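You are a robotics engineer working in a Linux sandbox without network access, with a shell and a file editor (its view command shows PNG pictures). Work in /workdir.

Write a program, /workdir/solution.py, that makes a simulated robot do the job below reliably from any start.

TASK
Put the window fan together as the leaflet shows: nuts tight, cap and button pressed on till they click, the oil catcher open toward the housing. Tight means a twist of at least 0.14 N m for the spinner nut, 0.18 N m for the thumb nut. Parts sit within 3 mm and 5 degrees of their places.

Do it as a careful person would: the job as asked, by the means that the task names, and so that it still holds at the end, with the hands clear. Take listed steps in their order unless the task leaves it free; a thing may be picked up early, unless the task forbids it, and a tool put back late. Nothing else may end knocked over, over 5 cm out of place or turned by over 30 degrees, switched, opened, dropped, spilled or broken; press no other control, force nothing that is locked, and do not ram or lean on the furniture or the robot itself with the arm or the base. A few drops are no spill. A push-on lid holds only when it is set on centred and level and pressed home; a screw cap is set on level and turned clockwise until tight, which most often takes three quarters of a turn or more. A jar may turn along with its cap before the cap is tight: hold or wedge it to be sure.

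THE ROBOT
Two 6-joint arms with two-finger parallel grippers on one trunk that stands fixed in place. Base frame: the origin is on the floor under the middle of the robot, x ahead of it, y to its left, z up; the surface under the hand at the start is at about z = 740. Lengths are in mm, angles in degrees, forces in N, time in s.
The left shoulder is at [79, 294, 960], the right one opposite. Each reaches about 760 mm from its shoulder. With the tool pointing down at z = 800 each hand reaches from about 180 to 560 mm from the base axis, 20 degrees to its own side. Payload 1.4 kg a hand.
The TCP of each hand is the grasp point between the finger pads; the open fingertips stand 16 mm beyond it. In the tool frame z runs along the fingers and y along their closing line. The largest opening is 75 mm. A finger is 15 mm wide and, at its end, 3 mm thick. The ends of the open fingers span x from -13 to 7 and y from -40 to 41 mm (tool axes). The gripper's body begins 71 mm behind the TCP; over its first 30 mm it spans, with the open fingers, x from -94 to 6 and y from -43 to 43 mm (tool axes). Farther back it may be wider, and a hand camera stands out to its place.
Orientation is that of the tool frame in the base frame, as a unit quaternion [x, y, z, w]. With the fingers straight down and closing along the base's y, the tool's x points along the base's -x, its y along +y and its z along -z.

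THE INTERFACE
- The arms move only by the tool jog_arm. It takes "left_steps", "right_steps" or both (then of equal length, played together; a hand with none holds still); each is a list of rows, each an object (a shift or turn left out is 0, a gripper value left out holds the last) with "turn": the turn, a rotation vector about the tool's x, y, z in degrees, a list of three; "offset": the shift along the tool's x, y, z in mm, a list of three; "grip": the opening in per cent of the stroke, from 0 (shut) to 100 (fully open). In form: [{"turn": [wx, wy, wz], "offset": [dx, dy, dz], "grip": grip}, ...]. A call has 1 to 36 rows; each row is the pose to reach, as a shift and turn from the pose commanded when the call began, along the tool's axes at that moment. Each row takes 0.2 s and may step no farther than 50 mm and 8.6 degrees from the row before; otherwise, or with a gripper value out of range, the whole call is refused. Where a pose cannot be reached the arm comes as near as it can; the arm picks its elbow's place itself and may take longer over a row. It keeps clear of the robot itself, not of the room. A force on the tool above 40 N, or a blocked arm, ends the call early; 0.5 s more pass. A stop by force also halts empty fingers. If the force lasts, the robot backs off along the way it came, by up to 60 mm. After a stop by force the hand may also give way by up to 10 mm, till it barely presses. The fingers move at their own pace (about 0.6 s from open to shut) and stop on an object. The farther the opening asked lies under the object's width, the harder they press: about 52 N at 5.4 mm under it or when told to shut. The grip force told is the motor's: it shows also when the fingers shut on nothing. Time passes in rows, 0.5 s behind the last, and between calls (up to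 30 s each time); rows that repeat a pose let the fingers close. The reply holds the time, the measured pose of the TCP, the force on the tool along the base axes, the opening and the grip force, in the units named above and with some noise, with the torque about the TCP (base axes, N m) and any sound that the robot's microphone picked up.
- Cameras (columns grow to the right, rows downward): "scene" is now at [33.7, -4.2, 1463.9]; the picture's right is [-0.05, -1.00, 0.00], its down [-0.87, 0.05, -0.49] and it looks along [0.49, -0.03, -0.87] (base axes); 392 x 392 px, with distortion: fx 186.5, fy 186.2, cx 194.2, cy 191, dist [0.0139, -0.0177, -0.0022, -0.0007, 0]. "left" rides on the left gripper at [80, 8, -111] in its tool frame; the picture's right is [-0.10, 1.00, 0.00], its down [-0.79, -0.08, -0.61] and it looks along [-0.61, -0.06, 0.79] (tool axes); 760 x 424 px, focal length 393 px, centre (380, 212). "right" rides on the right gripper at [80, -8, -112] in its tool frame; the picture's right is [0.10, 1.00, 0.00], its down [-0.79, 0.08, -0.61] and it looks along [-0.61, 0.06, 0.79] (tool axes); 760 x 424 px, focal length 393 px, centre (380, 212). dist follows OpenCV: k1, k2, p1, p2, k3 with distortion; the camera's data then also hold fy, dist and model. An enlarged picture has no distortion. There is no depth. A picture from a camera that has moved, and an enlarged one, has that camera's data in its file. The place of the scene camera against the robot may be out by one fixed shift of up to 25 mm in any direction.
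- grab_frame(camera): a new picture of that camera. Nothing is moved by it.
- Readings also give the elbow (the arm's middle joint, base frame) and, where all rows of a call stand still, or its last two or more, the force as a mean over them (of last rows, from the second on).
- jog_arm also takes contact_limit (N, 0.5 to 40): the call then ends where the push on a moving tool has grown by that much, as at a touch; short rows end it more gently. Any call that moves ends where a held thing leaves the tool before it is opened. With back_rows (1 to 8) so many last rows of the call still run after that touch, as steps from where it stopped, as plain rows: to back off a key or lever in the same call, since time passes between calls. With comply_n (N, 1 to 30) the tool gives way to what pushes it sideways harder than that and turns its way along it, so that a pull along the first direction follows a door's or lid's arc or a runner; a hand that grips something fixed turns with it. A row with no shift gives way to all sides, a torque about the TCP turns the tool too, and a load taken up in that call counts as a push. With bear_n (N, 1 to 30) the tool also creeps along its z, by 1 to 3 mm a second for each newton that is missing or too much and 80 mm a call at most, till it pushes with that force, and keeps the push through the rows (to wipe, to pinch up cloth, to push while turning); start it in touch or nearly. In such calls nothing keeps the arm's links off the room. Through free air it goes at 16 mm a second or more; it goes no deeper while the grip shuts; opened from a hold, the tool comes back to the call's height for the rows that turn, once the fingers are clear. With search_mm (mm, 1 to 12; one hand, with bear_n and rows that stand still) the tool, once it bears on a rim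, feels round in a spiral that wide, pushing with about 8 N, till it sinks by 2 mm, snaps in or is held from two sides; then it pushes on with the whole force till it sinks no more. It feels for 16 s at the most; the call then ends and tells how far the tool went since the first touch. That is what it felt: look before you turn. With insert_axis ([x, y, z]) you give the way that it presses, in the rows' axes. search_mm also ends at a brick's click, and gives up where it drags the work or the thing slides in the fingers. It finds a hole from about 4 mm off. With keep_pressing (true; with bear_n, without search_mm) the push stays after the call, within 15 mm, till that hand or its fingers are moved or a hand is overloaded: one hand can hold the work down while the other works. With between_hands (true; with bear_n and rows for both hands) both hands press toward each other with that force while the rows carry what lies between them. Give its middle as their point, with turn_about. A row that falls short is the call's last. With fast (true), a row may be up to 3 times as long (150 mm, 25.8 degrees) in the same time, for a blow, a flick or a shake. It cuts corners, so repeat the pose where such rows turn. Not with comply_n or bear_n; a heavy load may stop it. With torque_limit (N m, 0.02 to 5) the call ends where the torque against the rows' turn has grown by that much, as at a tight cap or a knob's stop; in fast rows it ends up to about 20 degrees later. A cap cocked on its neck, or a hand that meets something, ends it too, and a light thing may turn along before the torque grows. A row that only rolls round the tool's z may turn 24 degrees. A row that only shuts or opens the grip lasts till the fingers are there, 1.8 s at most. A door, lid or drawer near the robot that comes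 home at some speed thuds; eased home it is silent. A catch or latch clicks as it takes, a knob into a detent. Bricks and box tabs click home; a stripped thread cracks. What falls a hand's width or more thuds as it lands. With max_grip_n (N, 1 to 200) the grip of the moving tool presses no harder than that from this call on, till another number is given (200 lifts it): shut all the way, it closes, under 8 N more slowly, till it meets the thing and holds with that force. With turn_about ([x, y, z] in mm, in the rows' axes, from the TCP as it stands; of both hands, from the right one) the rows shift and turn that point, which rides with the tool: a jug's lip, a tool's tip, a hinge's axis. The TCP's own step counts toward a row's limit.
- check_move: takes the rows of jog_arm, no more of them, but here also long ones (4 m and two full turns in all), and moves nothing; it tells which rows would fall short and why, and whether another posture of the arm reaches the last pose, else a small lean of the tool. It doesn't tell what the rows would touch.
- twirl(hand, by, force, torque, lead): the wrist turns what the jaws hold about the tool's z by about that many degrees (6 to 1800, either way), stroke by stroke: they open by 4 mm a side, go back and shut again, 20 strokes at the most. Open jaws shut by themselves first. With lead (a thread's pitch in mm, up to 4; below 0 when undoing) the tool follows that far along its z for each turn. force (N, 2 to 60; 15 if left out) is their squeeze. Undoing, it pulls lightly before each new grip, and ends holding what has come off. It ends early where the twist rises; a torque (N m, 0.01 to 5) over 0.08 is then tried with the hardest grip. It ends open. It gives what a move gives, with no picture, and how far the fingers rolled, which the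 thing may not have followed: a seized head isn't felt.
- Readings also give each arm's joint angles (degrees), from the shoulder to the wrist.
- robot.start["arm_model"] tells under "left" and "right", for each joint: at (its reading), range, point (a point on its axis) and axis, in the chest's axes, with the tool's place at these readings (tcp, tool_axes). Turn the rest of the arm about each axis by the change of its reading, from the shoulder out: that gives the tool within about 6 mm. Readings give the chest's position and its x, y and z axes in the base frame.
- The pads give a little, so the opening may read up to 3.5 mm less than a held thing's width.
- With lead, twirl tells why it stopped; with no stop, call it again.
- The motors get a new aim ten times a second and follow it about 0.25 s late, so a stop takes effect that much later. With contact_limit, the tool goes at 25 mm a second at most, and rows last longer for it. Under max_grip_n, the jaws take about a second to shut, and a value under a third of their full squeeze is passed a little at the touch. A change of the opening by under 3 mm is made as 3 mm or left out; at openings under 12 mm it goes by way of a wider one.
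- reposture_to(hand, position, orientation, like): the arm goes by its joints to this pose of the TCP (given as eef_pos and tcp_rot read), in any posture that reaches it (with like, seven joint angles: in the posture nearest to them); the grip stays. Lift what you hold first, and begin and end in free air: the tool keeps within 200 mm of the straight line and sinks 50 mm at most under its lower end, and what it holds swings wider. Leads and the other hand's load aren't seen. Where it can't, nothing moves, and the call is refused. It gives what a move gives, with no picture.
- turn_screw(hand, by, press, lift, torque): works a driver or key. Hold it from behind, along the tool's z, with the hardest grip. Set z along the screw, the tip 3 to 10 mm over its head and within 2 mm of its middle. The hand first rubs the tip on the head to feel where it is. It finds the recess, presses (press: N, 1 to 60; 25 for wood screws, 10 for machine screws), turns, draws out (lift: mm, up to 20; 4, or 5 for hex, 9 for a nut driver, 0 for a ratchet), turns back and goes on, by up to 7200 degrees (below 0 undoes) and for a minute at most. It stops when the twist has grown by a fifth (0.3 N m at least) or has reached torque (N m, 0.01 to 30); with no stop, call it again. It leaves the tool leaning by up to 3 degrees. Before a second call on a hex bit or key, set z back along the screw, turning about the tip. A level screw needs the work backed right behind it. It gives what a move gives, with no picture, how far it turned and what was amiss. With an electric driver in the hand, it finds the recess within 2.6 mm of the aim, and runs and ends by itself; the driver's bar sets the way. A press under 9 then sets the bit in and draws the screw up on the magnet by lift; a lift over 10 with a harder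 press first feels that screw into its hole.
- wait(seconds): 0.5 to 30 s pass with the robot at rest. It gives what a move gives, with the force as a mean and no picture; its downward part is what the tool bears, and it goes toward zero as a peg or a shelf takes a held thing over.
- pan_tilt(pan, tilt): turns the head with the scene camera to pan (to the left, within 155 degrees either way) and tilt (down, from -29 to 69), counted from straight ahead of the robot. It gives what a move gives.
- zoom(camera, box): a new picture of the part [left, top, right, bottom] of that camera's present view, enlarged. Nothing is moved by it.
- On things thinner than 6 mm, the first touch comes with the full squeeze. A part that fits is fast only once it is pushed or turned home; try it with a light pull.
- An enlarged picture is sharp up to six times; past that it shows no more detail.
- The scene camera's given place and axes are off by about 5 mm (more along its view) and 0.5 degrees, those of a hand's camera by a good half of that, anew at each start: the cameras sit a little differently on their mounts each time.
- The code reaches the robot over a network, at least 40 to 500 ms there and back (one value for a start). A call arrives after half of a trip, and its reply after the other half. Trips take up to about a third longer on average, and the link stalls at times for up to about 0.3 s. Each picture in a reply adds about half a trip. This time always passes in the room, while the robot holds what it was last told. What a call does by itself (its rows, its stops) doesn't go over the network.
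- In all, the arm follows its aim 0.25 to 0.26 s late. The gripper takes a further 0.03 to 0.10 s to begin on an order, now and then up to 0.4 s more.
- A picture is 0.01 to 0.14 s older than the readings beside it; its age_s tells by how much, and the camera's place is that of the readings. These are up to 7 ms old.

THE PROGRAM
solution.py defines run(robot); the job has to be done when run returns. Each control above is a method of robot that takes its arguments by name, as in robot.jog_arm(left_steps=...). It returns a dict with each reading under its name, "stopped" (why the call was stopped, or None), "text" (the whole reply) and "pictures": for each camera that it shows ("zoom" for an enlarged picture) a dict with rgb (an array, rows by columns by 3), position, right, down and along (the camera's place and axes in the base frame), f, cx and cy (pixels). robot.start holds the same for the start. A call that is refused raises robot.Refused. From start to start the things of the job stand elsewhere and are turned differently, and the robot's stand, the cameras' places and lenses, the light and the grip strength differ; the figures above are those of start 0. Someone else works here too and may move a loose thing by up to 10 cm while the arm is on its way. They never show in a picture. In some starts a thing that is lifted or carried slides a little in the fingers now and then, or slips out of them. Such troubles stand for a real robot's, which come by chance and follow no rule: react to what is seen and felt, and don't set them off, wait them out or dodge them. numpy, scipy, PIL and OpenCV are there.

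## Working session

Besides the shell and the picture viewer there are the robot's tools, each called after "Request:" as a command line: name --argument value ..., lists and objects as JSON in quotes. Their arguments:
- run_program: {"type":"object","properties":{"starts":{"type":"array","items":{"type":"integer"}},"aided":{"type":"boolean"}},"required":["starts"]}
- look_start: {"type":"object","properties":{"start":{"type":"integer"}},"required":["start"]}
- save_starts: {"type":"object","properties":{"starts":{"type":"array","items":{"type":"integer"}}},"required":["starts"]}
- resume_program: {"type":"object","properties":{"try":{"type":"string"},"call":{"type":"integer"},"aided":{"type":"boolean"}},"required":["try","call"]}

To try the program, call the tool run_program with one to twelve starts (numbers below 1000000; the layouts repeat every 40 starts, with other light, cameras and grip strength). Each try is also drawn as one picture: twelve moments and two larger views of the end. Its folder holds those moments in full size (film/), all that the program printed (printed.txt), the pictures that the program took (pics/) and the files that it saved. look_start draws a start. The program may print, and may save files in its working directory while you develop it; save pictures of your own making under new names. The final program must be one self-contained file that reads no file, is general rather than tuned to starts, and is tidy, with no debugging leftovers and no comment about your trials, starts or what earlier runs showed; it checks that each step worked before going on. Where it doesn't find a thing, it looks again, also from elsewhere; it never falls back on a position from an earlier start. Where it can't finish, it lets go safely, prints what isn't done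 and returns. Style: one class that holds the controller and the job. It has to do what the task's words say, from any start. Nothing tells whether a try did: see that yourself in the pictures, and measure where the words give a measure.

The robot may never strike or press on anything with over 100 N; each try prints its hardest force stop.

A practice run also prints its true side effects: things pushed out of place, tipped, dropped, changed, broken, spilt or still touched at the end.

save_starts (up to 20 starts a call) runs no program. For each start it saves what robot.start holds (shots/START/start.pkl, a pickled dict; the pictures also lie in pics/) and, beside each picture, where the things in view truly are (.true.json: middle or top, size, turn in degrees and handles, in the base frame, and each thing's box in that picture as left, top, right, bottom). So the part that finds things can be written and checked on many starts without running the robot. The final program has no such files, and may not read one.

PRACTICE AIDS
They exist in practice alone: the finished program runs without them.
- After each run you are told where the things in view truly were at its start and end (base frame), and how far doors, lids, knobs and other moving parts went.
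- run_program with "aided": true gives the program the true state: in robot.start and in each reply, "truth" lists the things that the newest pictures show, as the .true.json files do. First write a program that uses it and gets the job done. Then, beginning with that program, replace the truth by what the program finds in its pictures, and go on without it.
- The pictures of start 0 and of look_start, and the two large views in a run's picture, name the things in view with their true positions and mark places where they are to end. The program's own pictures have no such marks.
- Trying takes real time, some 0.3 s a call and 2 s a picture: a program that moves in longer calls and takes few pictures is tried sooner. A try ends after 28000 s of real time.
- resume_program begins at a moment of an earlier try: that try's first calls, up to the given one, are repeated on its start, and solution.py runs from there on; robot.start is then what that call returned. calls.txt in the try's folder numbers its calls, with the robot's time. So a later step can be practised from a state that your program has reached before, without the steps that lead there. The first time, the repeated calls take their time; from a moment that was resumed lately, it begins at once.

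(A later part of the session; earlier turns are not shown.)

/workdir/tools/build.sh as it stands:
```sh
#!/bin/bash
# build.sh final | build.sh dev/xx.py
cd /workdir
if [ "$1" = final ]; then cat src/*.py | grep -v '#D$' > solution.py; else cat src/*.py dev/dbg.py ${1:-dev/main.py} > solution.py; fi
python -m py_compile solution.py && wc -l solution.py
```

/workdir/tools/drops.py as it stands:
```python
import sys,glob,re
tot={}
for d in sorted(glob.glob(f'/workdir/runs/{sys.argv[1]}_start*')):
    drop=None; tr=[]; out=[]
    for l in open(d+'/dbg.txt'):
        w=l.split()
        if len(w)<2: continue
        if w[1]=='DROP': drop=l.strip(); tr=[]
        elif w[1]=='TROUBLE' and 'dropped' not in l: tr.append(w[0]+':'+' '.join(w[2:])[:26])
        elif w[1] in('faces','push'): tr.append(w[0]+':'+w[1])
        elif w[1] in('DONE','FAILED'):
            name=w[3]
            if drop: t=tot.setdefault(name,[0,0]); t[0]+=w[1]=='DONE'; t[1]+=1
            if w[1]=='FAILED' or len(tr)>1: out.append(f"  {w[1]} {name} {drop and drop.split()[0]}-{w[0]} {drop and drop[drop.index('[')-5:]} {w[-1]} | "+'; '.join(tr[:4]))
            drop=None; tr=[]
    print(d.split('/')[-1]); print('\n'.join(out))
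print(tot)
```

```bash
cd /workdir && rm -rf old/src035 && cp -r src old/src035 && tools/build.sh dev/drop.py && cat src/f_look.py
```

```text
2401 solution.py
    # ------------------------------------------------------------ looking

    def zoom(self, name, whole, point, radius):
        """An enlarged picture of what lies within `radius` of a point; `whole` tells how that camera sees."""
        half = whole.size * np.clip(radius * pixels_per_mm(whole, point) / whole.size[1], 1 / 12, 1 / 2)
        if half[1] > 0.45 * whole.size[1]:
            return self.call("grab_frame", camera=name)["pictures"][name]
        middle = np.clip(project(whole, point), half, whole.size - half)
        return self.call("zoom", camera=name, box=np.r_[middle - half, middle + half].tolist())["pictures"]["zoom"]

    def scene_view(self, point, radius):
        view, whole = new_view(self.zoom("scene", self.overview, point, radius), self.scene), self.overview
        pixels = grid(*(range(5, size - 5, 6) for size in view.size))[None]
        in_whole = (pixels - view.centre) * whole.f / view.f + whole.centre
        gain = (sample(cv2.blur(view.rgb, (5, 5)), pixels) + 1) / (sample(whole.rgb, in_whole) + 1)
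        view.table = whole.table * np.median(gain[0], 0)
        return view

    def hand_view(self, arm, point=UP, radius=1e4):
        camera = Record(pose=arm.tool @ true_mount(arm.hand, arm.errors))
        whole = new_view(self.robot.start["pictures"][arm.hand], camera)
        return new_view(self.zoom(arm.hand, whole, point, radius), camera)

    def screens(self, *without):
        """All that may hide an edge."""
        grippers = [Record(shape=gripper_shape(round(arm.held.width if arm.held else arm.opening)), pose=arm.tool)
                    for arm in self.arms]
        return grippers + self.obstacles(*without, *self.fixtures, *self.boards)

    def fan(self, without):
        """The housing and the parts that are on it."""
        return self.obstacles(without, *self.boards, *self.fixtures, *(part for part in self.parts if not part.placed))

    def levels(self, part, point, radius):
        """The heights of the surfaces all round a point."""
        heights = np.arange(TABLE + 130, TABLE - 1, -1.0)
        probes = circle(radius, 0, 12) + point * (1, 1, 0)
        gaps = clearance(shifts((probes[:, None] + heights[:, None] * UP).reshape(-1, 3)), np.zeros((1, 4)),
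                         self.boards + self.fan(part))
        return heights[(gaps.reshape(len(probes), -1) < 0.5).argmax(1)]

    def rests(self, part, point, eye):
        """The poses in which a part may lie where a point is seen from the eye, each with how far it may lean."""
        flat = {level for level in {*self.levels(part, point, part.radius + 30), *self.levels(part, point, 3)}
                if level in self.levels(part, at_height(eye, point, level + part.middle[2]), 5)} or {TABLE}
        for boss in (carry(board.pose, WASHER_REST) for board in self.boards if part.name == "red washer"):
            flat = {boss[2]} if np.linalg.norm(at_height(eye, point, boss[2]) - boss) < 15 else flat
        ground = self.levels(part, point, part.radius + 6)
        downhill = -unit((ground == BOARD_TOP) @ circle(1, 0, 12))
        for lying, lean in rest_turns(part):
            leaning = 0.01 < abs(lying[2, 2]) < 0.999
            if leaning and (TABLE not in ground or unit(lying[:2, 2]) @ downhill[:2] < 0.6):
                continue
            for level in {TABLE} if leaning else flat:
                middle = at_height(eye, point, level - carry(lying, part.body - part.middle)[:, 2].min())
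                yield pose(middle) @ lying @ pose(-part.middle), lean

    def perches(self, part, point, eye):
        """More such poses, for a part that has fallen: on its seat, or leaning on anything along the line of sight."""
        seat = self.housing.pose @ part.seat
        middle = carry(seat, part.middle)
        if np.linalg.norm(at_height(eye, point, middle[2]) - middle) < 20:
            yield seat, 3.0
        if part.band:
            tilts = np.r_[on_axis(0), circle(10, 0, 6), circle(20, 0, 12), circle(31, 0, 18), circle(45, 0, 18)]
            lyings = [turn(*tilt) for tilt in tilts]
        else:
            lyings = [lying for lying, _ in rest_turns(part)] + [turn(*tilt) for tilt in circle(150, 0, 8)]
        line = shifts(at_height(eye, point, np.arange(TABLE + 150, TABLE, -2)[:, None]))
        balls = np.array([(*p, 0) for p in part.shape.edges[::3, :3] if np.hypot(*p[:2]) < part.radius + 1])
        for lying in lyings:
            poses = line @ lying @ pose(-part.middle)
            free = clearance(poses, balls, self.obstacles(part, *self.fixtures), 1) > -1
            yield from ((T, PERCH_LEAN) for T in poses[:-1][free[:-1] & ~free[1:]])

    def locate_fallen(self, view, part, point, eye, found):
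        """Tries the poses in which a fallen part may lie; gives the best guess, unless the one found is better."""
        perches, options = list(self.perches(part, point, eye)), [found]
        if perches:
            options.append(self.locate(view, part, perches, 15 if part.band else 7, 25))
        if part.turns == EARED:
            grille = grille_near(view, part.shape, carry(options[-1].pose, part.shape.bars.mean(0)))
            options += [self.locate(view, part, [(T @ turn(z=a), 3.0) for a in range(0, 180, 3)], 2, 10)
                        for T in (grille, options[-1].pose)]
        return max(options, key=lambda option: option.support * option.match * (1.1 if option is found else 1))

    def locate(self, view, part, rests, reach, tries):
        """Tries some poses of a part, shifted by up to `reach`, on a view; gives the best guess."""
        see_through = [other for other in self.parts if other.name == "fan wheel" and not alike(part, other)]
        screens, moves, guesses = self.screens(part, *see_through), flat_moves(reach, reach / 6), []
        for T, lean in rests:
            move, score = best_move(view, Record(shape=part.shape, pose=T), moves, reach / 8, screens)
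            rise = 0.01 if part is self.housing else 0.7 * reach if lean == PERCH_LEAN else 1.5
            spread = (reach, reach, rise, lean, lean, 10)
            guesses.append((score, guess(part.shape, move @ T, spread, pose(carry(move @ T, part.middle)))))
        ranked = [option for _, option in sorted(guesses, key=lambda g: -g[0])]
        leans = [round(option.pose[2, 2], 3) for option in ranked]
        guesses = [option for k, option in enumerate(ranked) if k < tries or leans.index(leans[k]) == k]
        for option in guesses:
            fit([view], [option], np.array([5, 3, 2, 1.3, 1.1]) * (1.5 if part.band else 1), screens)
            if not part.band:
                probes = np.pad(part.middle + part.face, ((0, 0), (0, 1)))
                outside = clearance(option.pose[None], probes, self.fan(part))[0] > -4
                option.match *= outside * min(1.0, option.seen / (0.65 * traced(view, option)[3].sum() + 1))
        guesses.sort(key=lambda g: -max(g.support, 1) * g.match * (1.0 if g.pose[2, 2] > 0.99 else 0.9))
        if view.size[0] > 400: D("  options", *[f"{angle(g.pose[:3, 2], UP):.0f}/{heading(g.pose[:3, 2]):.0f}:{g.support:.0f},{g.match:.2f}" for g in guesses[:3]], level=2)  #D
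        return guesses[0]

    def survey(self):
        """Seeks the housing and the loose parts with the scene camera. What isn't found is left without a pose."""
        wanted = [part for part in self.parts if not part.placed]
        self.park()
        self.overview = new_view(self.call("grab_frame", camera="scene")["pictures"]["scene"], self.scene)
        bare = project(self.overview, grid(range(220, 330, 10), range(-450, 450, 10), (TABLE,)))
        self.overview.table = np.median(sample(self.overview.rgb, bare[None])[0], 0)
        tiles = [self.scene_view(np.r_[xy, BOARD_TOP], 0.272 * carry(inverse(self.scene.pose), np.r_[xy, BOARD_TOP])[2])
                 for xy in TILES]
        self.chart = table_chart(tiles)
        for part in wanted:
            self.forget(part)
        if self.housing.pose is None or (self.fan_lost or not self.watch_housing()) and not self.trace_housing():
            self.find_housing(tiles)
        if not self.boards:
            self.calibrate_scene()
            self.chart = table_chart(tiles)
        for part in sorted(wanted, key=lambda p: (p.lost, -p.radius)):
            self.find(part, tiles, self.chart)

    @staticmethod
    def forget(part, doubt=False):
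        """Drops a part's pose; with `doubt`, what is seen there is less likely to be taken for the part again."""
        if part.pose is not None:
            part.last, part.pose, part.sure = part.pose @ pose(part.middle), None, False
            part.doubts += [part.last[:3, 3]] * doubt

    def haunts(self, part):
        """Where a part is sought in any case: where it last was, and on its seat if that was below."""
        if part.last is not None:
            yield part.last[:3, 3]
            if part.lost and np.linalg.norm((self.housing.pose @ part.seat - part.last)[:2, 3]) < 40:
                yield carry(self.housing.pose @ part.seat, part.middle)

    def odds(self, part, point):
        """How likely a part is to lie at a point, whatever shows there."""
        ahead, aside, _ = carry(inverse(self.fixtures[-1].pose), point) if self.boards else UP
        stayed = part.last is not None and np.linalg.norm(point - part.last[:3, 3]) < 15
        outlying = ahead > 165 or abs(aside) > 480
        doubts = sum(np.linalg.norm(point - doubt) < 30 for doubt in part.doubts) + outlying + 2 * (point[0] < 200)
        vacant = all(np.linalg.norm(carry(other.pose, other.middle) - point) > 12 or other.placed or other.band
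                     for other in self.parts if other.pose is not None)
        return vacant * (1.5 if stayed else 1.0) * 0.3 ** doubts

    def right_way_round(self, part, T):
        """Which side of a square part is its top: the upper one or, if it has toppled off a board, the outer one."""
        if part.last is not None:
            return like(part, T, part.last)
        places = [carry(inverse(board.home), T[:3, 3])[:2] for board in self.boards]
        outward = min((place - place.clip(-BOARD_HALF, BOARD_HALF) for place in places), key=np.linalg.norm)
        return max((T @ turn(z=a) for a in range(0, 360, 90)),
                   key=lambda option: -option[:3, 1] @ np.r_[unit(outward), 3])

    def find(self, part, tiles, chart):
        """Seeks a part on some views and the chart made of them."""
        unlike = (thing for thing in (self.housing, *self.parts) if not alike(part, thing))
        taken, best, T = covered(chart, self.obstacles(*unlike, *self.boards, self.fixtures[0])), 0.0, None
        spots = list(likely_spots(chart, part, taken, 2 if part.band else 9 if part.lost else 4))
        for place in self.haunts(part):
            known = at_height(chart.eye, place, CHART_CORNER[2])
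            spots = [known, *(spot for spot in spots if np.linalg.norm(spot - known) > 0.4 * min(part.radius, 30))]
        for spot in spots:
            view = max(tiles, key=lambda tile: margin(tile, project(tile, spot)))
            found = self.locate(view, part, self.rests(part, spot, chart.eye), 15 if part.band else part.radius / 2, 3)
            if part.lost:
                found = self.locate_fallen(view, part, spot, chart.eye, found)
            face = carry(found.pose, part.middle + part.face)
            cells = chart_cells(chart, face).clip(0, np.subtract(CHART_SIZE, 1))
            colour = (likeness(hues(view, project(view, face)[None])[0], part.colour)
                      * (1 - 0.7 * taken[tuple(cells.T)])).mean()
            score = max(colour * found.match ** 2, stripiness(view, part.shape, found.pose[None])[0] - 0.2)
            D("  spot", part.name, spot[:2], "match", found.match, "colour", colour, level=2)  #D
            if score > 0.1 and score * self.odds(part, face.mean(0)) > max(best, 0.04):
                best, T = score * self.odds(part, face.mean(0)), found.pose
        part.pose, part.merit = self.right_way_round(part, T) if best and part.turns == SQUARE else T, best
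        D("found", part.name, best, WHERE(part), level=2 - (best < 0.2))  #D

    def find_housing(self, tiles):
        """Finds the housing and which way round it stands; at first also how high the scene camera truly is."""
        self.set_housing(None)
        self.find(self.housing, tiles, self.chart)
        require(self.housing.pose is not None, "the housing isn't to be seen")
        view, housing = self.seek_flat(self.housing, 160, 10)
        sight, options = carry(housing.pose, self.housing.middle) - self.scene.pose[:3, 3], []
        for yaw, rise in grid(range(0, 360, 90), (0,) if self.boards else range(-39, 40, 13)):
            view.camera = guess(None, shift(z=rise) @ self.scene.pose, self.scene.spread)
            option = Record(shape=housing.shape, pose=pose(rise * (UP - sight / sight[2])) @ housing.pose @ turn(z=yaw))
            option = guess(housing.shape, best_move(view, option, flat_moves(12, 2), 2)[0] @ option.pose, ON_TABLE)
            fit([view], [option], (6, 4, 3, 2), cameras=[] if self.boards else [view.camera])
            options.append((option, view.camera))
        housing, camera = max(options, key=lambda pair: pair[0].support)
        vars(self.scene).update(vars(camera))
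        self.set_housing(housing.pose)

    def views_of(self, arm, target, distances):
        """Tool poses in free air from which a hand's camera looks at a point, and the joint angles for them."""
        mount, bearing, tools = true_mount(arm.hand, arm.errors), heading(target - arm_base(arm.hand)), []
        for yaw, tilt, lean, distance in grid(range(-90, 91, 30), (-20, 0, 20, 35), (-20, 0, 20), distances):
            T = tool_down(bearing + yaw, tilt) @ turn(x=lean)
            tools.append(pose(target - carry(T @ mount, distance * unit((0, -0.2, 1)))) @ T)
        tools = np.array(tools)
        joints, spare = self.reach(arm, tools)
        room = clearance(tools, gripper_balls(STROKE), self.obstacles(), 40)
        free = (spare > 14) & (joints[:, 1:3] > (-22, 42)).all(1) & (room > 38)
        return tools[free], joints[free]

    def look_at(self, part, distances):
        """Takes a hand's camera to where it has a free, slanting view of a part's face; gives that arm or None."""
        middle, options = carry(part.pose, part.middle), []
        for arm in self.arms:
            tools, joints = self.views_of(arm, middle, distances)
            sights = middle - (tools @ true_mount(arm.hand, arm.errors))[:, :3, 3]
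            slant = np.abs(unit(sights) @ part.pose[:3, 2])
            costs = (8 * self.hidden_share(arm, part, tools) + 6 * np.abs(slant - 0.75) + self.wariness(arm, tools)
                     + np.linalg.norm(sights, axis=1) / 100 + np.abs(joints[:, [0, 4, 5]]).sum(1) / 150)
            options += [(cost, arm, tool) for cost, tool in zip(costs, tools)]
        if not options:
            return None
        _, arm, tool = min(options, key=lambda option: option[0])
< truncated lines 229-291 >
...(part.pose) else 0.2), *rests], reach, 60)
            if fallen:
                found = self.locate_fallen(view, part, middle, self.chart.eye, found)
            free = guess(part.shape, found.pose, (5, 5, 5, 10, 10, 10), pose(carry(found.pose, part.middle)))
            fit([view], [free], (3, 2, 2, 1.3, 1.1 * (1.5 if part.band else 1)), self.screens(part))
            D("  free", found.support, free.support, free.step.round(1), level=2)  #D
            found = free if free.support > 1.08 * found.support and telling(free.pose) else found
            if part.sure and not part.band:
                kept = guess(part.shape, part.pose, (4, 4, 1.5, 3, 3, 5), pose(middle))
                fit([view], [kept], (4, 2.5, 2, 1.3, 1.1), self.screens(part))
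                found = kept if kept.match > found.match + 0.04 else found
            SHOW(view, [found], "inspect")  #D
            if part.shape.bars is not None and stripiness(view, part.shape, found.pose[None]) < 0.3:
                D("MISS", part.name, found.match)  #D
                continue
            on_grille = found.pose[2, 3] > TABLE + 90 and not part.band
            if found.match > (0.82 if on_grille else 0.65):
                if part.turns == SQUARE and back_to_front(view, found.pose):
                    found.pose = found.pose @ about(part.middle, turn(y=180))
                part.pose, part.sure = like(part, found.pose, part.pose), part.sure or telling(found.pose)
                D("inspect", part.name, found.match, WHERE(part))  #D
                return
            D("MISS", part.name, found.match)  #D
        self.forget(part, doubt=True)
        raise RuntimeError("it isn't where it was")

    @staticmethod
    def held_guesses(arm, tilts=()):
        """The held part as it is thought to sit, and slid or tilted. A small one stays as far from the camera."""
        part, frame = arm.held, arm.tool @ pose(PAD_POINT) @ turn(y=-33)
        moves = [*shifts(on_axis(0, -3, -6, -9, 3)), *(frame @ turn(y=tilt) @ inverse(frame) for tilt in tilts)]
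        return [guess(part.shape, move @ part.pose, (4, 0.7, 4 if part.band else 0.1, 2, 10, 2), frame)
                for move in moves]

    def measure_grasp(self, arm):
        """Sees how a part sits in the fingers; tells whether it is still there."""
        part, options = arm.held, self.held_guesses(arm, (0, -12, 12, -26, 26))
        view, screens = self.hand_view(arm, carry(part.pose, part.middle), 1.3 * part.radius + 10), self.screens(part)
        slides = shifts(grid(range(-9, 10), (0,), range(-9, 10) if part.band else (0,)) @ options[0].frame[:3, :3].T)
        for option in options[-5:]:
            option.first = option.pose = best_move(view, option, slides, 0.7, screens)[0] @ option.pose
        found = likeliest(view, options, (4, 2.5, 1.5, 1, 0.7), screens)
        found = guess(part.shape, found.pose, (1, 0.7, 1 if part.band else 3, 2, 2, 2), found.frame)
        fit([view], [found], (0.6, 0.6, 0.6), screens)
        SHOW(view, [found], "held")  #D
        D("held", part.name, found.match, to_six(inverse(found.frame) @ found.pose @ inverse(part.pose) @ found.frame), arm.opening)  #D
        if found.match > 0.5:
            backward = part.turns == SQUARE and back_to_front(view, found.pose)
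            part.pose = found.pose @ about(part.middle, turn(y=180 * backward))
            arm.grasp = inverse(arm.tool) @ part.pose
            require(not backward, "it is held the wrong way round")
        return found.match > 0.5

    def sight_fan(self, arm, part, options):
        """Sees a part and the fan together; gives the best guess of the part, and its seat as seen or None."""
        middle, seat = carry(part.pose, part.middle), self.housing.pose @ part.seat
        mouth = carry(seat, part.middle * (part.turns == SQUARE)) + UP * part.engage
        views = [self.hand_view(arm)]
        if not part.band:
            views.append(self.hand_view(arm, (mouth + middle) / 2, part.radius + 24))
        option = likeliest(views[-1], options, (4, 2.5, 1.5, 1), self.screens(part))
        things = [thing for thing in self.fan(part) if thing.turns in (LOPSIDED, EARED)]
        screens, fits = self.screens(part, *things), []
        for move in (np.eye(4), best_move(views[0], things[-1], flat_moves(12, 1.5), 1.5, [*screens, option])[0]):
            guesses = [guess(thing.shape, move @ thing.pose, FAN_PLAY, pose(mouth)) for thing in things]
            fits.append([*guesses, guess(option.shape, option.pose, option.spread, option.frame)])
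            fit(views, guesses, (5, 3), [*screens, option])
            fit(views, fits[-1], (2, 1.3, 1), screens)
        *guesses, found = max(fits, key=lambda each: sum(g.support * g.match for g in each) + 15 * (each is fits[0]))
        base = guesses[-1 if part.name == "guard cap" else 0]
        for k, view in enumerate(views): SHOW(view, [found, *guesses], f"seat{k}")  #D
        D(" seat", *[x for g, t in zip(guesses, things) for x in (t.name[-5:], g.match, int(g.seen), to_six(pose(-mouth) @ g.pose @ inverse(t.pose) @ pose(mouth))[[0, 1, 2, 5]].round(1))], "part", found.match, to_six(inverse(found.frame) @ found.pose @ inverse(part.pose) @ found.frame).round(1))  #D
        base, thing = max(zip(guesses, things), key=lambda pair: pair[0].match + 0.25 * (pair[0] is base))
        found.hides_fan = base.seen < 25
        if found.hides_fan:
            return found, seat
        return found, base.pose @ inverse(thing.pose) @ seat if base.match > 0.5 else None

    def seat_from_above(self, part):
        """The seat of a large held part as its arm would see it, by what the scene camera shows of both."""
        self.watch_housing()
        found = self.seek_flat(part, 1.3 * part.radius, 6)[1]
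        D(" above", found.match, found.seen, to_six(pose(-part.pose[:3, 3]) @ part.pose @ inverse(found.pose) @ pose(part.pose[:3, 3])).round(1))  #D
        return part.pose @ inverse(found.pose if found.match > 0.72 else part.pose) @ self.housing.pose @ part.seat

    def seek_flat(self, thing, radius, reach, yaws=None):
        """Finds something that lies level within `reach` of where it is thought to be; gives view and guess."""
        view, screens = self.scene_view(carry(thing.pose, thing.middle), radius + reach), self.screens(thing)
        options = [Record(shape=thing.shape, pose=thing.pose @ turn(z=a))
                   for a in yaws or np.arange(-reach, reach + 1, 5) * 0.3]
        ranked = sorted(((*best_move(view, o, flat_moves(reach, 3), 2.5, screens), o) for o in options),
                        key=lambda m: -m[1])
        options = [guess(thing.shape, move @ option.pose, ON_TABLE) for move, _, option in ranked[:3]]
        for option in options:
            fit([view], [option], (7, 5, 3, 2), screens)
        found = max(options, key=lambda option: option.support)
        SHOW(view, [found], "flat")  #D
        return view, found

    def board_spots(self):
        """About where the board on either side of the housing lies."""
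        wood = likeness(self.chart.hues, BOARD_COLOUR)
        size = tuple(int(2 * half / CHART_STEP) for half in BOARD_HALF[::-1])
        score = 2 * cv2.blur(wood, size) - 1.2 * cv2.blur(wood, (size[0] + 20, size[1] + 20))
        for side in (1, -1):
            beside = np.abs(self.chart.points[..., 1] - self.housing.pose[1, 3] - 300 * side) < 130
            yield shift(*self.chart.points[beside][score[beside].argmax()][:2], TABLE)

    # ------------------------------------------------------------ calibrating

    def calibrate_scene(self):
        """Corrects the scene camera's height and lean by the housing and the boards, which lie flat on the table."""
        view, housing = self.seek_flat(self.housing, 160, 10)
        shape = add_box(new_shape(6.0), (*-BOARD_HALF, 0), (*BOARD_HALF, BOARD_TOP - TABLE), 1.0)
        views, boards = zip(*(self.seek_flat(Record(shape=shape, pose=T, middle=UP), 175, 45)
                              for T in self.board_spots()))
        fit([view, *views], [housing, *boards], (6, 4, 3, 2), cameras=[self.scene])
        self.housing.pose = housing.pose
        self.boards = [Record(shape=shape, pose=board.pose, home=board.pose, middle=UP) for board in boards]
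        leaflet = add_solid(new_shape(), corners((BOARD_HALF[0] + 10, -225, 0), (BOARD_HALF[0] + 150, 225, 330)))
        self.fixtures.append(Record(shape=leaflet, pose=between(boards[0].pose, boards[1].pose, 0.5)))
        D("scene", np.array([b.match for b in boards]), self.scene.step, housing.match, WHERE(self.housing, True))  #D

    def watch_housing(self, reach=10):
        """Finds the housing anew near where it was."""
        found = self.seek_flat(self.housing, 150, reach)[1]
        if found.match > 0.6:
            self.set_housing(found.pose)
        D("watch", found.match, WHERE(self.housing))  #D
        return found.match > 0.6

    def trace_housing(self):
        """Finds where the housing has been pushed to, by the guard once that covers it; tells whether it did."""
        before, top = self.housing.pose, [thing for thing in self.fan(None) if thing.turns in (LOPSIDED, EARED)][-1]
        self.set_housing(self.seek_flat(top, 150, 110)[1].pose @ inverse(top.seat))
        self.set_housing(self.seek_flat(self.housing, 150, 3, range(0, 360, 2))[1].pose)
        if self.watch_housing():
            return True
        self.set_housing(before)
        return False

    def sees_housing(self, arm):
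        """Whether a hand's camera shows the housing about where it is thought to be."""
        view, screens = self.hand_view(arm), self.screens(self.housing)
        move = best_move(view, self.housing, flat_moves(12, 2), 2, screens)[0]
        housing = guess(self.housing.shape, move @ self.housing.pose, (5, 5, 5, 1, 1, 1))
        fit([view], [housing], (8, 5, 3, 2), screens)
        D("sees", housing.match, to_six(inverse(self.housing.pose) @ housing.pose).round(1))  #D
        return housing.match > 0.55

    def set_housing(self, T):
        self.housing.pose = T
        for part in self.parts:
            if part.placed:
                part.pose = None if T is None else T @ part.seat

    def calibrate_mount(self, arm):
        """Finds how the hand's camera sits by the outline of the open fingers."""
        arm.errors[12:] = 0
        view = self.hand_view(arm)
        view.camera = guess(None, view.camera.pose, ERROR_SPREAD[12:], view.camera.pose)
        fingers = guess(gripper_shape(STROKE, solid=False), arm.tool, [0.001] * 6)
        fit([view], [fingers], (9, 6, 4, 2, 1, 1), cameras=[view.camera])
        if fingers.match > 0.6:
            arm.errors[12:] = view.camera.step
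        spread = np.array([0.6, 0.6, 0.6, 0.25, 0.25, 0.25]) if fingers.match > 0.6 else ERROR_SPREAD[12:]
        arm.mount = arm.errors[12:].copy(), spread
        D("mount", arm.hand, view.camera.step, fingers.match)  #D

    def viewpoint(self, arm, used):
        """A tool pose from which the hand's camera sees the housing, and its posture, unlike those used."""
        for farthest in (310, 380, 450):
            tools, joints = self.views_of(arm, carry(self.housing.pose, UP * HOUSING_TOP), range(240, farthest + 1, 70))
            if len(tools) > 12:
                break
        require(len(tools), "a hand's camera gets no view of the housing")
        apart = np.linalg.norm((joints[:, None] - (used or [joints.mean(0)])) / (1, 1, 1.5, 1, 0.7, 2), axis=2).min(1)
        choice = apart.argmax() if used else apart.argmin()
        return tools[choice], joints[choice]

    def sight_housing(self, arm):
        """Notes where the hand's camera truly is, by its view of the housing."""
        view, screens = self.hand_view(arm), self.screens(self.housing)[:2]
        eye, span = view.camera.pose, np.linspace(-1, 1, 25) * (12 if len(arm.sightings) < 3 else 4)
        moves = np.array([eye @ turn(*angles) @ inverse(eye) for angles in grid(span, span, span[6:19:3])])
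        options = [Record(shape=self.housing.shape, pose=pose(eye[:3, :3] @ offset) @ self.housing.pose)
                   for offset in 1.5 * span[-1] * np.r_[on_axis(0, -1, 1), circle(1, 0, 4)]]
        options = [guess(o.shape, best_move(view, o, moves, span[-1] / 4, screens)[0] @ o.pose, (15, 15, 15, 4, 4, 4))
                   for o in options]
        housing = likeliest(view, options, (12, 9, 6, 4, 2, 1.5), screens)
        SHOW(view, [housing], "cal")  #D
        D("  sight", arm.hand, arm.links, "match", housing.match, housing.seen, to_six(inverse(self.housing.pose) @ housing.pose), level=2)  #D
        if housing.match > 0.7:
            frame, noise = pose(housing.pose[:3, 3]), np.linalg.inv(housing.information) + np.diag(SIGHTING_NOISE ** 2)
            arm.sightings.append(Record(bent=arm.links + sag(arm.hand, arm.links), seen=inverse(eye) @ frame,
                                        truly=self.housing.pose @ inverse(housing.pose) @ frame,
                                        weights=np.linalg.inv(np.linalg.cholesky(noise))))
            self.fit_errors(arm)

    def calibrate_arm(self, arm, count):
        """Looks at the housing from one posture after another, till the arm's errors rest on `count` sightings."""
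        before = self.housing.pose, list(arm.sightings), arm.errors
        used = [sighting.bent for sighting in arm.sightings]
        while len(arm.sightings) < count and len(used) < count + 3:
            tool, joints = self.viewpoint(arm, used)
            used.append(joints)
            self.go_alone(arm, tool, STROKE)
            self.sight_housing(arm)
        self.park()
        if not self.watch_housing() or np.linalg.norm((self.housing.pose - before[0])[:3, 3]) > 3:
            arm.sightings, arm.errors = before[1:]
            raise RuntimeError("the housing isn't where it was")
        require(len(arm.sightings) >= 4, "a hand's camera doesn't find the housing")

    def fit_errors(self, arm):
        def misses(errors):
            mount, (fitted, spread) = true_mount(arm.hand, errors), arm.mount
            at_start = true_tool(arm.hand, arm.first, errors)[:3, 3] - arm_frames(arm.hand, arm.first)[-1][:3, 3]
            pads = inverse(mount)[:3, 3] - inverse(true_mount(arm.hand, np.r_[errors[:12], fitted]))[:3, 3]
            rows = [s.weights @ to_six(inverse(s.truly) @ true_tool(arm.hand, s.bent, errors) @ mount @ s.seen)
                    for s in arm.sightings]
            rows = [row / (1 + row @ row / 40) ** 0.25 for row in rows]
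            return np.concatenate([(errors - USUAL_ERRORS) / ERROR_SPREAD, at_start / 10, 2 * pads / spread[:3],
                                   (errors[15:] - fitted[3:]) / spread[3:], *rows])

        result = least_squares(misses, arm.errors, x_scale=ERROR_SPREAD, method="lm", max_nfev=120)
        arm.errors = result.x
        arm.tool = self.tool_at(arm, arm.links)
        D("  errors", arm.errors, "chi", np.sqrt((result.fun[27:] ** 2).mean()), level=2)  #D
```

```bash
cd /workdir && ls runs | tail -5 && tail -5 solution.py && wc -l solution.py
```

```text
034_start205
034_start206
034_start207
034_start208
034_start209
            try: s.persist(s.advance,part); D('DONE',part.name,TRUEZ(part))
            except RuntimeError as e:
                D('FAILED',part.name,e,TRUEZ(part)); skip={0:range(9),1:range(9),2:range(9),3:(4,),5:(6,7,8)}.get(k,())
        part.done=True
    s.park(); s.call('grab_frame',camera='scene'); D('END')
2401 solution.py
```

Request:
run_program --starts '[210,211,212,213,214,215,216,217]' --aided true

```text
start 210: the program ran to its end; ended at 1201 s after 496 calls; force stops 0; side effects: none; picture: runs/035_start210/film.png
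truly, at the start (base frame, mm): window fan housing middle [541.0, -155.0, 799.0], turned 88.0 degrees; brass spacer middle [477.0, 194.0, 756.0], turned 64.0 degrees; grease ring middle [735.0, 187.0, 775.0], turned 179.0 degrees; fan wheel middle [477.0, 81.0, 765.0], turned -90.0 degrees; red washer middle [674.0, 35.0, 760.0], turned -90.0 degrees; fan guard middle [660.0, -506.0, 780.0], turned 16.0 degrees; oil catcher middle [355.0, 54.0, 765.0], turned 34.0 degrees; spinner nut middle [454.0, -444.0, 763.0], turned -174.0 degrees; thumb nut middle [378.0, -353.0, 748.0], turned -12.0 degrees; thumb nut middle [360.0, -301.0, 748.0], turned 2.0 degrees; guard cap middle [417.0, -576.0, 754.0], turned -4.0 degrees; speed button middle [352.0, -496.0, 750.0], turned 151.0 degrees; fan guard board middle [564.0, -430.0, 745.0], turned -90.0 degrees
truly, at the end (base frame, mm): window fan housing middle [397.0, -144.0, 799.0], turned 92.0 degrees; grease ring middle [735.0, 187.0, 775.0], turned 179.0 degrees; fan wheel middle [477.0, 81.0, 765.0], turned -90.0 degrees; red washer middle [674.0, 35.0, 760.0], turned -90.0 degrees; fan guard middle [651.0, -529.0, 780.0], turned 28.0 degrees; oil catcher middle [496.0, -181.0, 775.0], turned 92.0 degrees; spinner nut middle [437.0, -507.0, 763.0], turned -163.0 degrees; thumb nut middle [339.0, -369.0, 748.0], turned -83.0 degrees; thumb nut middle [360.0, -301.0, 748.0], turned 2.0 degrees; guard cap middle [426.0, -646.0, 753.0], turned 3.0 degrees; speed button middle [717.0, -138.0, 753.0], turned 10.0 degrees

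start 211: the program ran to its end; ended at 3149 s after 1160 calls; force stops 0; side effects: none; picture: runs/035_start211/film.png
truly, at the start (base frame, mm): window fan housing middle [602.0, -100.0, 799.0], turned -90.0 degrees; brass spacer middle [554.0, 256.0, 756.0], turned 66.0 degrees; grease ring middle [750.0, 256.0, 776.0], turned 21.0 degrees; fan wheel middle [418.0, 196.0, 761.0], turned -30.0 degrees; red washer middle [724.0, 85.0, 760.0], turned -90.0 degrees; fan guard middle [669.0, -360.0, 780.0], turned -90.0 degrees; oil catcher middle [420.0, 336.0, 765.0], turned 72.0 degrees; spinner nut middle [390.0, -287.0, 753.0], turned 88.0 degrees; thumb nut middle [406.0, -497.0, 748.0], turned 64.0 degrees; thumb nut middle [498.0, -321.0, 758.0], turned 150.0 degrees; guard cap middle [409.0, -380.0, 746.0], turned 104.0 degrees; speed button middle [534.0, -259.0, 760.0], turned 174.0 degrees; fan wheel board middle [614.0, 190.0, 751.0], turned -90.0 degrees
truly, at the end (base frame, mm): window fan housing middle [449.0, -96.0, 799.0], turned -89.0 degrees; grease ring middle [470.0, -95.0, 796.0], turned -47.0 degrees; fan wheel middle [472.0, -95.0, 793.0], turned -56.0 degrees; fan guard middle [471.0, -95.0, 842.0], turned -89.0 degrees; oil catcher middle [351.0, -58.0, 775.0], turned -89.0 degrees; thumb nut middle [589.0, 8.0, 753.0], turned 139.0 degrees; thumb nut middle [388.0, -180.0, 860.0], turned -27.0 degrees; guard cap middle [471.0, -95.0, 871.0], turned 75.0 degrees; speed button middle [532.0, -266.0, 760.0], turned 173.0 degrees

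start 212: the program ran to its end; ended at 1805 s after 932 calls; force stops 0; side effects: none; picture: runs/035_start212/film.png
truly, at the start (base frame, mm): window fan housing middle [544.0, -95.0, 799.0], turned -90.0 degrees; brass spacer middle [315.0, 286.0, 746.0], turned 21.0 degrees; grease ring middle [656.0, 266.0, 776.0], turned 117.0 degrees; fan wheel middle [412.0, 139.0, 765.0], turned 142.0 degrees; red washer middle [672.0, 100.0, 760.0], turned -88.0 degrees; fan guard middle [658.0, -463.0, 780.0], turned 81.0 degrees; oil catcher middle [438.0, 330.0, 775.0], turned -25.0 degrees; spinner nut middle [366.0, -322.0, 753.0], turned 86.0 degrees; thumb nut middle [358.0, -274.0, 748.0], turned 102.0 degrees; thumb nut middle [510.0, -397.0, 758.0], turned 171.0 degrees; guard cap middle [427.0, -524.0, 753.0], turned -111.0 degrees; speed button middle [450.0, -262.0, 760.0], turned 84.0 degrees; fan wheel board middle [558.0, 201.0, 751.0], turned -88.0 degrees; fan guard board middle [579.0, -369.0, 745.0], turned -88.0 degrees
truly, at the end (base frame, mm): window fan housing middle [500.0, -69.0, 799.0], turned -92.0 degrees; grease ring middle [523.0, -70.0, 796.0], turned 72.0 degrees; fan wheel middle [522.0, -72.0, 793.0], turned -103.0 degrees; fan guard middle [522.0, -69.0, 842.0], turned -92.0 degrees; oil catcher middle [404.0, -27.0, 775.0], turned -92.0 degrees; thumb nut middle [607.0, 10.0, 860.0], turned 86.0 degrees; thumb nut middle [435.0, -150.0, 860.0], turned -128.0 degrees; guard cap middle [522.0, -69.0, 871.0], turned -79.0 degrees; speed button middle [391.0, -100.0, 786.0], turned 12.0 degrees

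start 213: the program ran to its end; ended at 1789 s after 839 calls; force stops 0; side effects: none; picture: runs/035_start213/film.png
truly, at the start (base frame, mm): window fan housing middle [544.0, -95.0, 799.0], turned -90.0 degrees; brass spacer middle [410.0, 288.0, 756.0], turned -80.0 degrees; grease ring middle [659.0, 316.0, 775.0], turned 162.0 degrees; fan wheel middle [415.0, 123.0, 765.0], turned 33.0 degrees; red washer middle [674.0, 85.0, 760.0], turned -90.0 degrees; fan guard middle [637.0, -455.0, 780.0], turned -1.0 degrees; oil catcher middle [497.0, 374.0, 753.0], turned -9.0 degrees; spinner nut middle [505.0, -440.0, 763.0], turned 111.0 degrees; thumb nut middle [377.0, -277.0, 748.0], turned -54.0 degrees; thumb nut middle [451.0, -229.0, 752.0], turned -152.0 degrees; guard cap middle [401.0, -498.0, 756.0], turned 140.0 degrees; speed button middle [348.0, -435.0, 750.0], turned 142.0 degrees; fan wheel board middle [564.0, 190.0, 751.0], turned -90.0 degrees; fan guard board middle [564.0, -380.0, 745.0], turned -90.0 degrees
truly, at the end (base frame, mm): window fan housing middle [457.0, -93.0, 799.0], turned -90.0 degrees; grease ring middle [477.0, -93.0, 796.0], turned 114.0 degrees; fan wheel middle [477.0, -95.0, 793.0], turned -137.0 degrees; fan guard middle [478.0, -93.0, 837.0], turned 90.0 degrees; oil catcher middle [359.0, -54.0, 775.0], turned 91.0 degrees; spinner nut middle [505.0, -440.0, 763.0], turned 111.0 degrees; thumb nut middle [560.0, -10.0, 860.0], turned 67.0 degrees; thumb nut middle [395.0, -177.0, 860.0], turned -149.0 degrees; guard cap middle [478.0, -93.0, 867.0], turned -1.0 degrees; speed button middle [349.0, -129.0, 786.0], turned -106.0 degrees

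start 214: the program ran to its end; ended at 2188 s after 1014 calls; force stops 0; side effects: none; picture: runs/035_start214/film.png
truly, at the start (base frame, mm): window fan housing middle [551.0, 5.0, 799.0], turned -91.0 degrees; brass spacer middle [358.0, 149.0, 746.0], turned 81.0 degrees; grease ring middle [703.0, 364.0, 775.0], turned 82.0 degrees; fan wheel middle [484.0, 301.0, 765.0], turned 178.0 degrees; red washer middle [673.0, 183.0, 760.0], turned -89.0 degrees; fan guard middle [625.0, -263.0, 780.0], turned -89.0 degrees; oil catcher middle [354.0, 276.0, 765.0], turned 95.0 degrees; spinner nut middle [438.0, -232.0, 763.0], turned 94.0 degrees; thumb nut middle [495.0, -266.0, 758.0], turned 29.0 degrees; thumb nut middle [360.0, -155.0, 748.0], turned 155.0 degrees; guard cap middle [465.0, -424.0, 756.0], turned -108.0 degrees; speed button middle [422.0, -336.0, 760.0], turned -98.0 degrees; fan wheel board middle [561.0, 286.0, 751.0], turned -89.0 degrees; fan guard board middle [570.0, -284.0, 745.0], turned -89.0 degrees; red lacquer tray middle [434.0, -735.0, 749.0], turned -90.0 degrees
truly, at the end (base frame, mm): window fan housing middle [454.0, 1.0, 799.0], turned -91.0 degrees; grease ring middle [474.0, 1.0, 796.0], turned 128.0 degrees; fan wheel middle [474.0, -1.0, 793.0], turned 149.0 degrees; fan guard middle [476.0, 0.0, 837.0], turned -91.0 degrees; oil catcher middle [358.0, 42.0, 775.0], turned 3.0 degrees; spinner nut middle [438.0, -232.0, 763.0], turned 94.0 degrees; thumb nut middle [191.0, -13.0, 748.0], turned -32.0 degrees; thumb nut middle [390.0, -81.0, 860.0], turned 178.0 degrees; guard cap middle [476.0, 0.0, 867.0], turned 4.0 degrees; speed button middle [345.0, -32.0, 786.0], turned -169.0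 degrees

start 215: the program ran to its end; ended at 2068 s after 903 calls; force stops 0; side effects: none; picture: runs/035_start215/film.png
truly, at the start (base frame, mm): window fan housing middle [594.0, -95.0, 799.0], turned -90.0 degrees; brass spacer middle [353.0, 147.0, 746.0], turned -49.0 degrees; grease ring middle [716.0, 237.0, 776.0], turned -175.0 degrees; fan wheel middle [477.0, 110.0, 765.0], turned 82.0 degrees; red washer middle [724.0, 85.0, 760.0], turned -90.0 degrees; fan guard middle [717.0, -465.0, 779.0], turned -87.0 degrees; spinner nut middle [429.0, -474.0, 753.0], turned -130.0 degrees; thumb nut middle [408.0, -330.0, 748.0], turned -145.0 degrees; thumb nut middle [416.0, -262.0, 748.0], turned 71.0 degrees; guard cap middle [503.0, -488.0, 756.0], turned -146.0 degrees; fan guard board middle [614.0, -380.0, 745.0], turned -90.0 degrees
truly, at the end (base frame, mm): window fan housing middle [466.0, -91.0, 799.0], turned -89.0 degrees; grease ring middle [486.0, -91.0, 796.0], turned 141.0 degrees; fan wheel middle [485.0, -89.0, 793.0], turned 65.0 degrees; fan guard middle [487.0, -90.0, 837.0], turned -89.0 degrees; oil catcher middle [368.0, -54.0, 775.0], turned 2.0 degrees; spinner nut middle [394.0, -472.0, 753.0], turned -143.0 degrees; thumb nut middle [406.0, -176.0, 860.0], turned -62.0 degrees; thumb nut middle [568.0, -6.0, 860.0], turned -2.0 degrees; guard cap middle [487.0, -90.0, 867.0], turned -84.0 degrees; speed button middle [359.0, -129.0, 786.0], turned -103.0 degrees

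start 216: the program crashed; ended at 2775 s after 1400 calls; force stops 0; side effects: none; picture: runs/035_start216/film.png
truly, at the start (base frame, mm): window fan housing middle [554.0, 47.0, 799.0], turned -92.0 degrees; brass spacer middle [247.0, 306.0, 746.0], turned -86.0 degrees; grease ring middle [727.0, 370.0, 776.0], turned -171.0 degrees; fan wheel middle [394.0, 271.0, 764.0], turned 172.0 degrees; red washer middle [680.0, 214.0, 760.0], turned -89.0 degrees; fan guard middle [686.0, -304.0, 780.0], turned 8.0 degrees; oil catcher middle [492.0, 441.0, 775.0], turned 38.0 degrees; spinner nut middle [493.0, -307.0, 763.0], turned 5.0 degrees; thumb nut middle [354.0, -226.0, 748.0], turned 129.0 degrees; thumb nut middle [464.0, -362.0, 758.0], turned -134.0 degrees; guard cap middle [363.0, -163.0, 746.0], turned 83.0 degrees; speed button middle [486.0, -183.0, 760.0], turned -109.0 degrees; fan wheel board middle [569.0, 318.0, 751.0], turned -89.0 degrees; red lacquer tray middle [434.0, -685.0, 749.0], turned -90.0 degrees; fan guard board middle [575.0, -252.0, 745.0], turned -89.0 degrees
truly, at the end (base frame, mm): window fan housing middle [451.0, 34.0, 799.0], turned -94.0 degrees; grease ring middle [471.0, 32.0, 796.0], turned -175.0 degrees; fan wheel middle [473.0, 32.0, 793.0], turned -102.0 degrees; fan guard middle [471.0, 34.0, 837.0], turned 86.0 degrees; spinner nut middle [493.0, -307.0, 763.0], turned 5.0 degrees; thumb nut middle [558.0, -350.0, 758.0], turned -135.0 degrees; guard cap middle [402.0, 25.0, 852.0], turned -98.0 degrees; speed button middle [486.0, -183.0, 760.0], turned -109.0 degrees; fan guard board middle [575.0, -252.0, 745.0], turned -89.0 degrees; fan wheel board middle [569.0, 318.0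, 751.0], turned -89.0 degrees; leaflet middle [834.0, 36.0, 873.0], turned -89.0 degrees
Traceback (most recent call last):
  File "solution.py", line 2282, in persist
    if step(*arguments):
       ~~~~^^^^^^^^^^^^
  File "solution.py", line 2248, in advance
    self.set_on(arm, plan.end)
    ~~~~~~~~~~~^^^^^^^^^^^^^^^
  File "solution.py", line 2382, in bad_set_on
    return set_on(arm,tool)
  File "solution.py", line 2081, in set_on
    raise RuntimeError("it doesn't go on")
RuntimeError: it doesn't go on

During handling of the above exception, another exception occurred:

Traceback (most recent call last):
  File "solution.py", line 2397, in run
    try: s.persist(s.advance,part); D('DONE',part.name,TRUEZ(part))
         ~~~~~~~~~^^^^^^^^^^^^^^^^
  File "solution.py", line 2287, in persist
    self.back_off()
    ~~~~~~~~~~~~~^^
  File "solution.py", line 2272, in back_off
    self.grip(arm, arm.opening + 9)
    ~~~~~~~~~^^^^^^^^^^^^^^^^^^^^^^
  File "solution.py", line 1036, in grip
    self.drive(arm, [arm.planned + arm.lead + arm.bias + arm.strain] * 3, opening, max_grip_n=squeeze)
    ~~~~~~~~~~^^^^^^^^^^^^^^^^^^^^^^^^^^^^^^^^^^^^^^^^^^^^^^^^^^^^^^^^^^^^^^^^^^^^^^^^^^^^^^^^^^^^^^^^
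  File "solution.py", line 965, in drive
    reply = self.call("jog_arm", **{arm.hand + "_steps": rows}, **options)
  File "solution.py", line 898, in call
    reply = getattr(self.robot, control)(**arguments)
  File "solution.py", line 2359, in f
    if G.n>G.cap: raise GeneratorExit('call cap')
                  ^^^^^^^^^^^^^^^^^^^^^^^^^^^^^^^
GeneratorExit: call cap

start 217: the program ran to its end; ended at 2495 s after 1186 calls; force stops 0; side effects: none; picture: runs/035_start217/film.png
truly, at the start (base frame, mm): window fan housing middle [566.0, -36.0, 799.0], turned -98.0 degrees; brass spacer middle [244.0, 132.0, 746.0], turned -115.0 degrees; grease ring middle [680.0, 373.0, 773.0], turned 96.0 degrees; fan wheel middle [448.0, 208.0, 765.0], turned 3.0 degrees; red washer middle [674.0, 138.0, 760.0], turned -90.0 degrees; fan guard middle [620.0, -307.0, 780.0], turned -90.0 degrees; oil catcher middle [447.0, 401.0, 771.0], turned 47.0 degrees; spinner nut middle [363.0, -208.0, 753.0], turned -117.0 degrees; thumb nut middle [408.0, -453.0, 758.0], turned -44.0 degrees; thumb nut middle [382.0, -396.0, 748.0], turned 131.0 degrees; guard cap middle [443.0, -255.0, 756.0], turned 81.0 degrees; speed button middle [375.0, -331.0, 752.0], turned 92.0 degrees; fan wheel board middle [564.0, 243.0, 751.0], turned -90.0 degrees; fan guard board middle [565.0, -327.0, 745.0], turned -90.0 degrees
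truly, at the end (base frame, mm):
```

```bash
cd /workdir && python3 tools/drops.py 035 2>&1 | cut -c1-260
```

```text
035_start210
  FAILED spacer 131-287 0.82 [12. 9. 157.] T[-42,56,-16]/0/5 | 147:no hand can take it as it ; 166:no hand can take it as it ; 203:no hand can take it as it ; 239:no hand can take it as it 
  FAILED button 394-493 0.72 [14. -134. 128.] T[213,-33,-33]/90/10 | 411:no hand can take it as it ; 428:no hand can take it as it ; 446:it isn't where it was; 468:it isn't where it was
035_start211
  DONE guard 540-659 0.25 [202. 182. 103.] T[1,1,5]/0/-89 | 595:it doesn't sit on its seat; 609:the arm was stopped on its
  FAILED nut 672-800 0.73 [27. 115. 146.] T[38,19,-102]/90/139 | 693:it isn't where it was; 714:no hand can take it as it ; 740:it isn't where it was; 774:no hand can take it as it 
  FAILED nut 813-959 0.96 [81. -83. 133.] T[-1,0,5]/0/-27 | 837:no hand can take it as it ; 864:it isn't where it was; 904:no hand can take it as it ; 931:it isn't where it was
  FAILED button None-1157 None T[190,-133,-26]/0/173 | 1056:the arm was stopped on its; 1084:it isn't where it was; 1106:it isn't where it was; 1124:it isn't where it was
035_start212

035_start213
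  FAILED washer 299-479 0.74 [1. -1. 149.] T[57,-34,-48]/121/144 | 348:it isn't clear how it lies; 355:it isn't where it was; 394:it isn't where it was; 435:it isn't where it was
035_start214
  FAILED washer 326-518 0.80 [3. 5. 154.] T[46,-22,-58]/180/-125 | 361:it isn't where it was; 402:it isn't where it was; 440:it isn't where it was; 499:the hand doesn't get to it
035_start215
  FAILED washer 334-531 0.94 [-0. -1. 106.] T[-35,-41,-58]/0/-13 | 370:it isn't where it was; 407:it isn't where it was; 456:the hand has caught on som; 475:no hand can take it as it 
035_start216
  FAILED washer 364-707 0.87 [2. 5. 137.] T[27,-62,-47]/90/83 | 402:it isn't where it was; 461:it has shifted in the fing; 484:it has shifted in the fing; 630:it doesn't go on
  FAILED nut 758-840 0.56 [-112. -14. 212.] T[-139,47,-102]/90/-87 | 772:no hand can take it as it ; 789:no hand can take it as it ; 806:no hand can take it as it ; 823:no hand can take it as it 
  FAILED nut None-930 None T[37,200,-102]/90/-87 | 846:it isn't where it was; 862:no hand can take it as it ; 879:no hand can take it as it ; 896:no hand can take it as it 
035_start217
  DONE guard 457-621 0.49 [113. -15. 170.] T[0,1,5]/0/-98 | 511:it doesn't sit on its seat; 548:it doesn't sit on its seat; 581:it doesn't sit on its seat
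  DONE nut 634-815 0.81 [-44. 103. 159.] T[35,-1,-101]/90/-136 | 655:no hand can take it as it ; 678:no hand can take it as it ; 721:it isn't where it was
  FAILED nut None-967 None T[222,140,-101]/90/-136 | 819:it isn't where it was; 848:no hand can take it as it ; 871:no hand can take it as it ; 914:it isn't where it was
  FAILED button None-1183 None T[11,-272,-34]/89/92 | 1088:no hand can take it as it ; 1105:it isn't where it was; 1126:it isn't where it was; 1144:it isn't where it was
{'spacer': [7, 8], 'catcher': [4, 4], 'button': [4, 5], 'ring': [6, 6], 'wheel': [4, 4], 'washer': [2, 6], 'nut': [10, 13], 'guard': [7, 7], 'cap': [4, 4]}
```

```bash
cd /workdir && grep -l Traceback runs/035_*/dbg.txt; grep -h TROUBLE runs/035_*/dbg.txt | sed 's/^[0-9]* *//' | sed 's/.*TROUBLE//' | sort | uniq -c | sort -rn; grep -n "move_fan\|hook\|faces" runs/035_*/dbg.txt | cut -c1-170; grep -n "^SEATED" src/*.py
```

```text
     58  dropped
     37  it isn't where it was
     29  no hand can take it as it lies
      5  it doesn't sit on its seat
      4  it doesn't go on
      2  the hand doesn't get to its place
      2  the arm was stopped on its way
      2  it has shifted in the fingers
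      1  the hand has caught on something
      1  the fingers missed it
      1  it isn't clear how it lies
runs/035_start210/dbg.txt:67:50 hook right 2.76 [21. 59. 63. 61. -0. -12.] 16 158.28
runs/035_start211/dbg.txt:64:53 hook right 2.40 [22. 65. 49. 47. 7. 20.] 9 163.95
runs/035_start211/dbg.txt:126:98 hook right 1.50 [28. 45. 87. 39. 4. 26.] 16 34.25
runs/035_start211/dbg.txt:1027:714 move_fan inf None
runs/035_start211/dbg.txt:1184:774 move_fan inf None
runs/035_start211/dbg.txt:1349:837 move_fan inf None
runs/035_start211/dbg.txt:1568:904 move_fan inf None
runs/035_start212/dbg.txt:67:52 hook right 1.67 [24. 62. 56. 54. 4. 32.] 16 83.12
runs/035_start212/dbg.txt:1057:853 move_fan 3.00 [30. 20. 0.]
runs/035_start212/dbg.txt:1058:853 hook right 3.47 [26. 37. 83. 35. -3. -5.] 0 36.06
runs/035_start213/dbg.txt:63:53 hook right 1.62 [24. 60. 59. 51. 4. 24.] 16 94.06
runs/035_start213/dbg.txt:119:90 hook right 1.49 [28. 44. 89. 38. 4. 28.] 16 17.37
runs/035_start214/dbg.txt:64:49 hook right 2.48 [34. 66. 48. 48. 6. 25.] 8 104.93
runs/035_start214/dbg.txt:120:88 hook right 1.60 [37. 56. 67. 49. 3. 28.] 16 24.71
runs/035_start215/dbg.txt:64:48 hook right 2.43 [23. 66. 48. 49. 8. 24.] 9 136.62
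runs/035_start215/dbg.txt:122:90 hook right 1.54 [26. 50. 78. 44. 3. 18.] 16 31.51
runs/035_start215/dbg.txt:1049:475 move_fan inf None
runs/035_start216/dbg.txt:65:49 hook left 2.09 [-29. 65. 49. 52. -2. -19.] 13 112.69
runs/035_start216/dbg.txt:125:89 hook left 1.55 [-34. 51. 77. 45. -3. -34.] 16 23.74
runs/035_start217/dbg.txt:61:52 hook right 2.08 [29. 65. 48. 49. 3. 18.] 14 97.12
runs/035_start217/dbg.txt:115:90 hook right 1.45 [30. 53. 72. 50. 2. 59.] 15 17.59
src/e_arm.py:8:SEATED = 3.5  # mm that a fitted part may seem to lie over its seat
```

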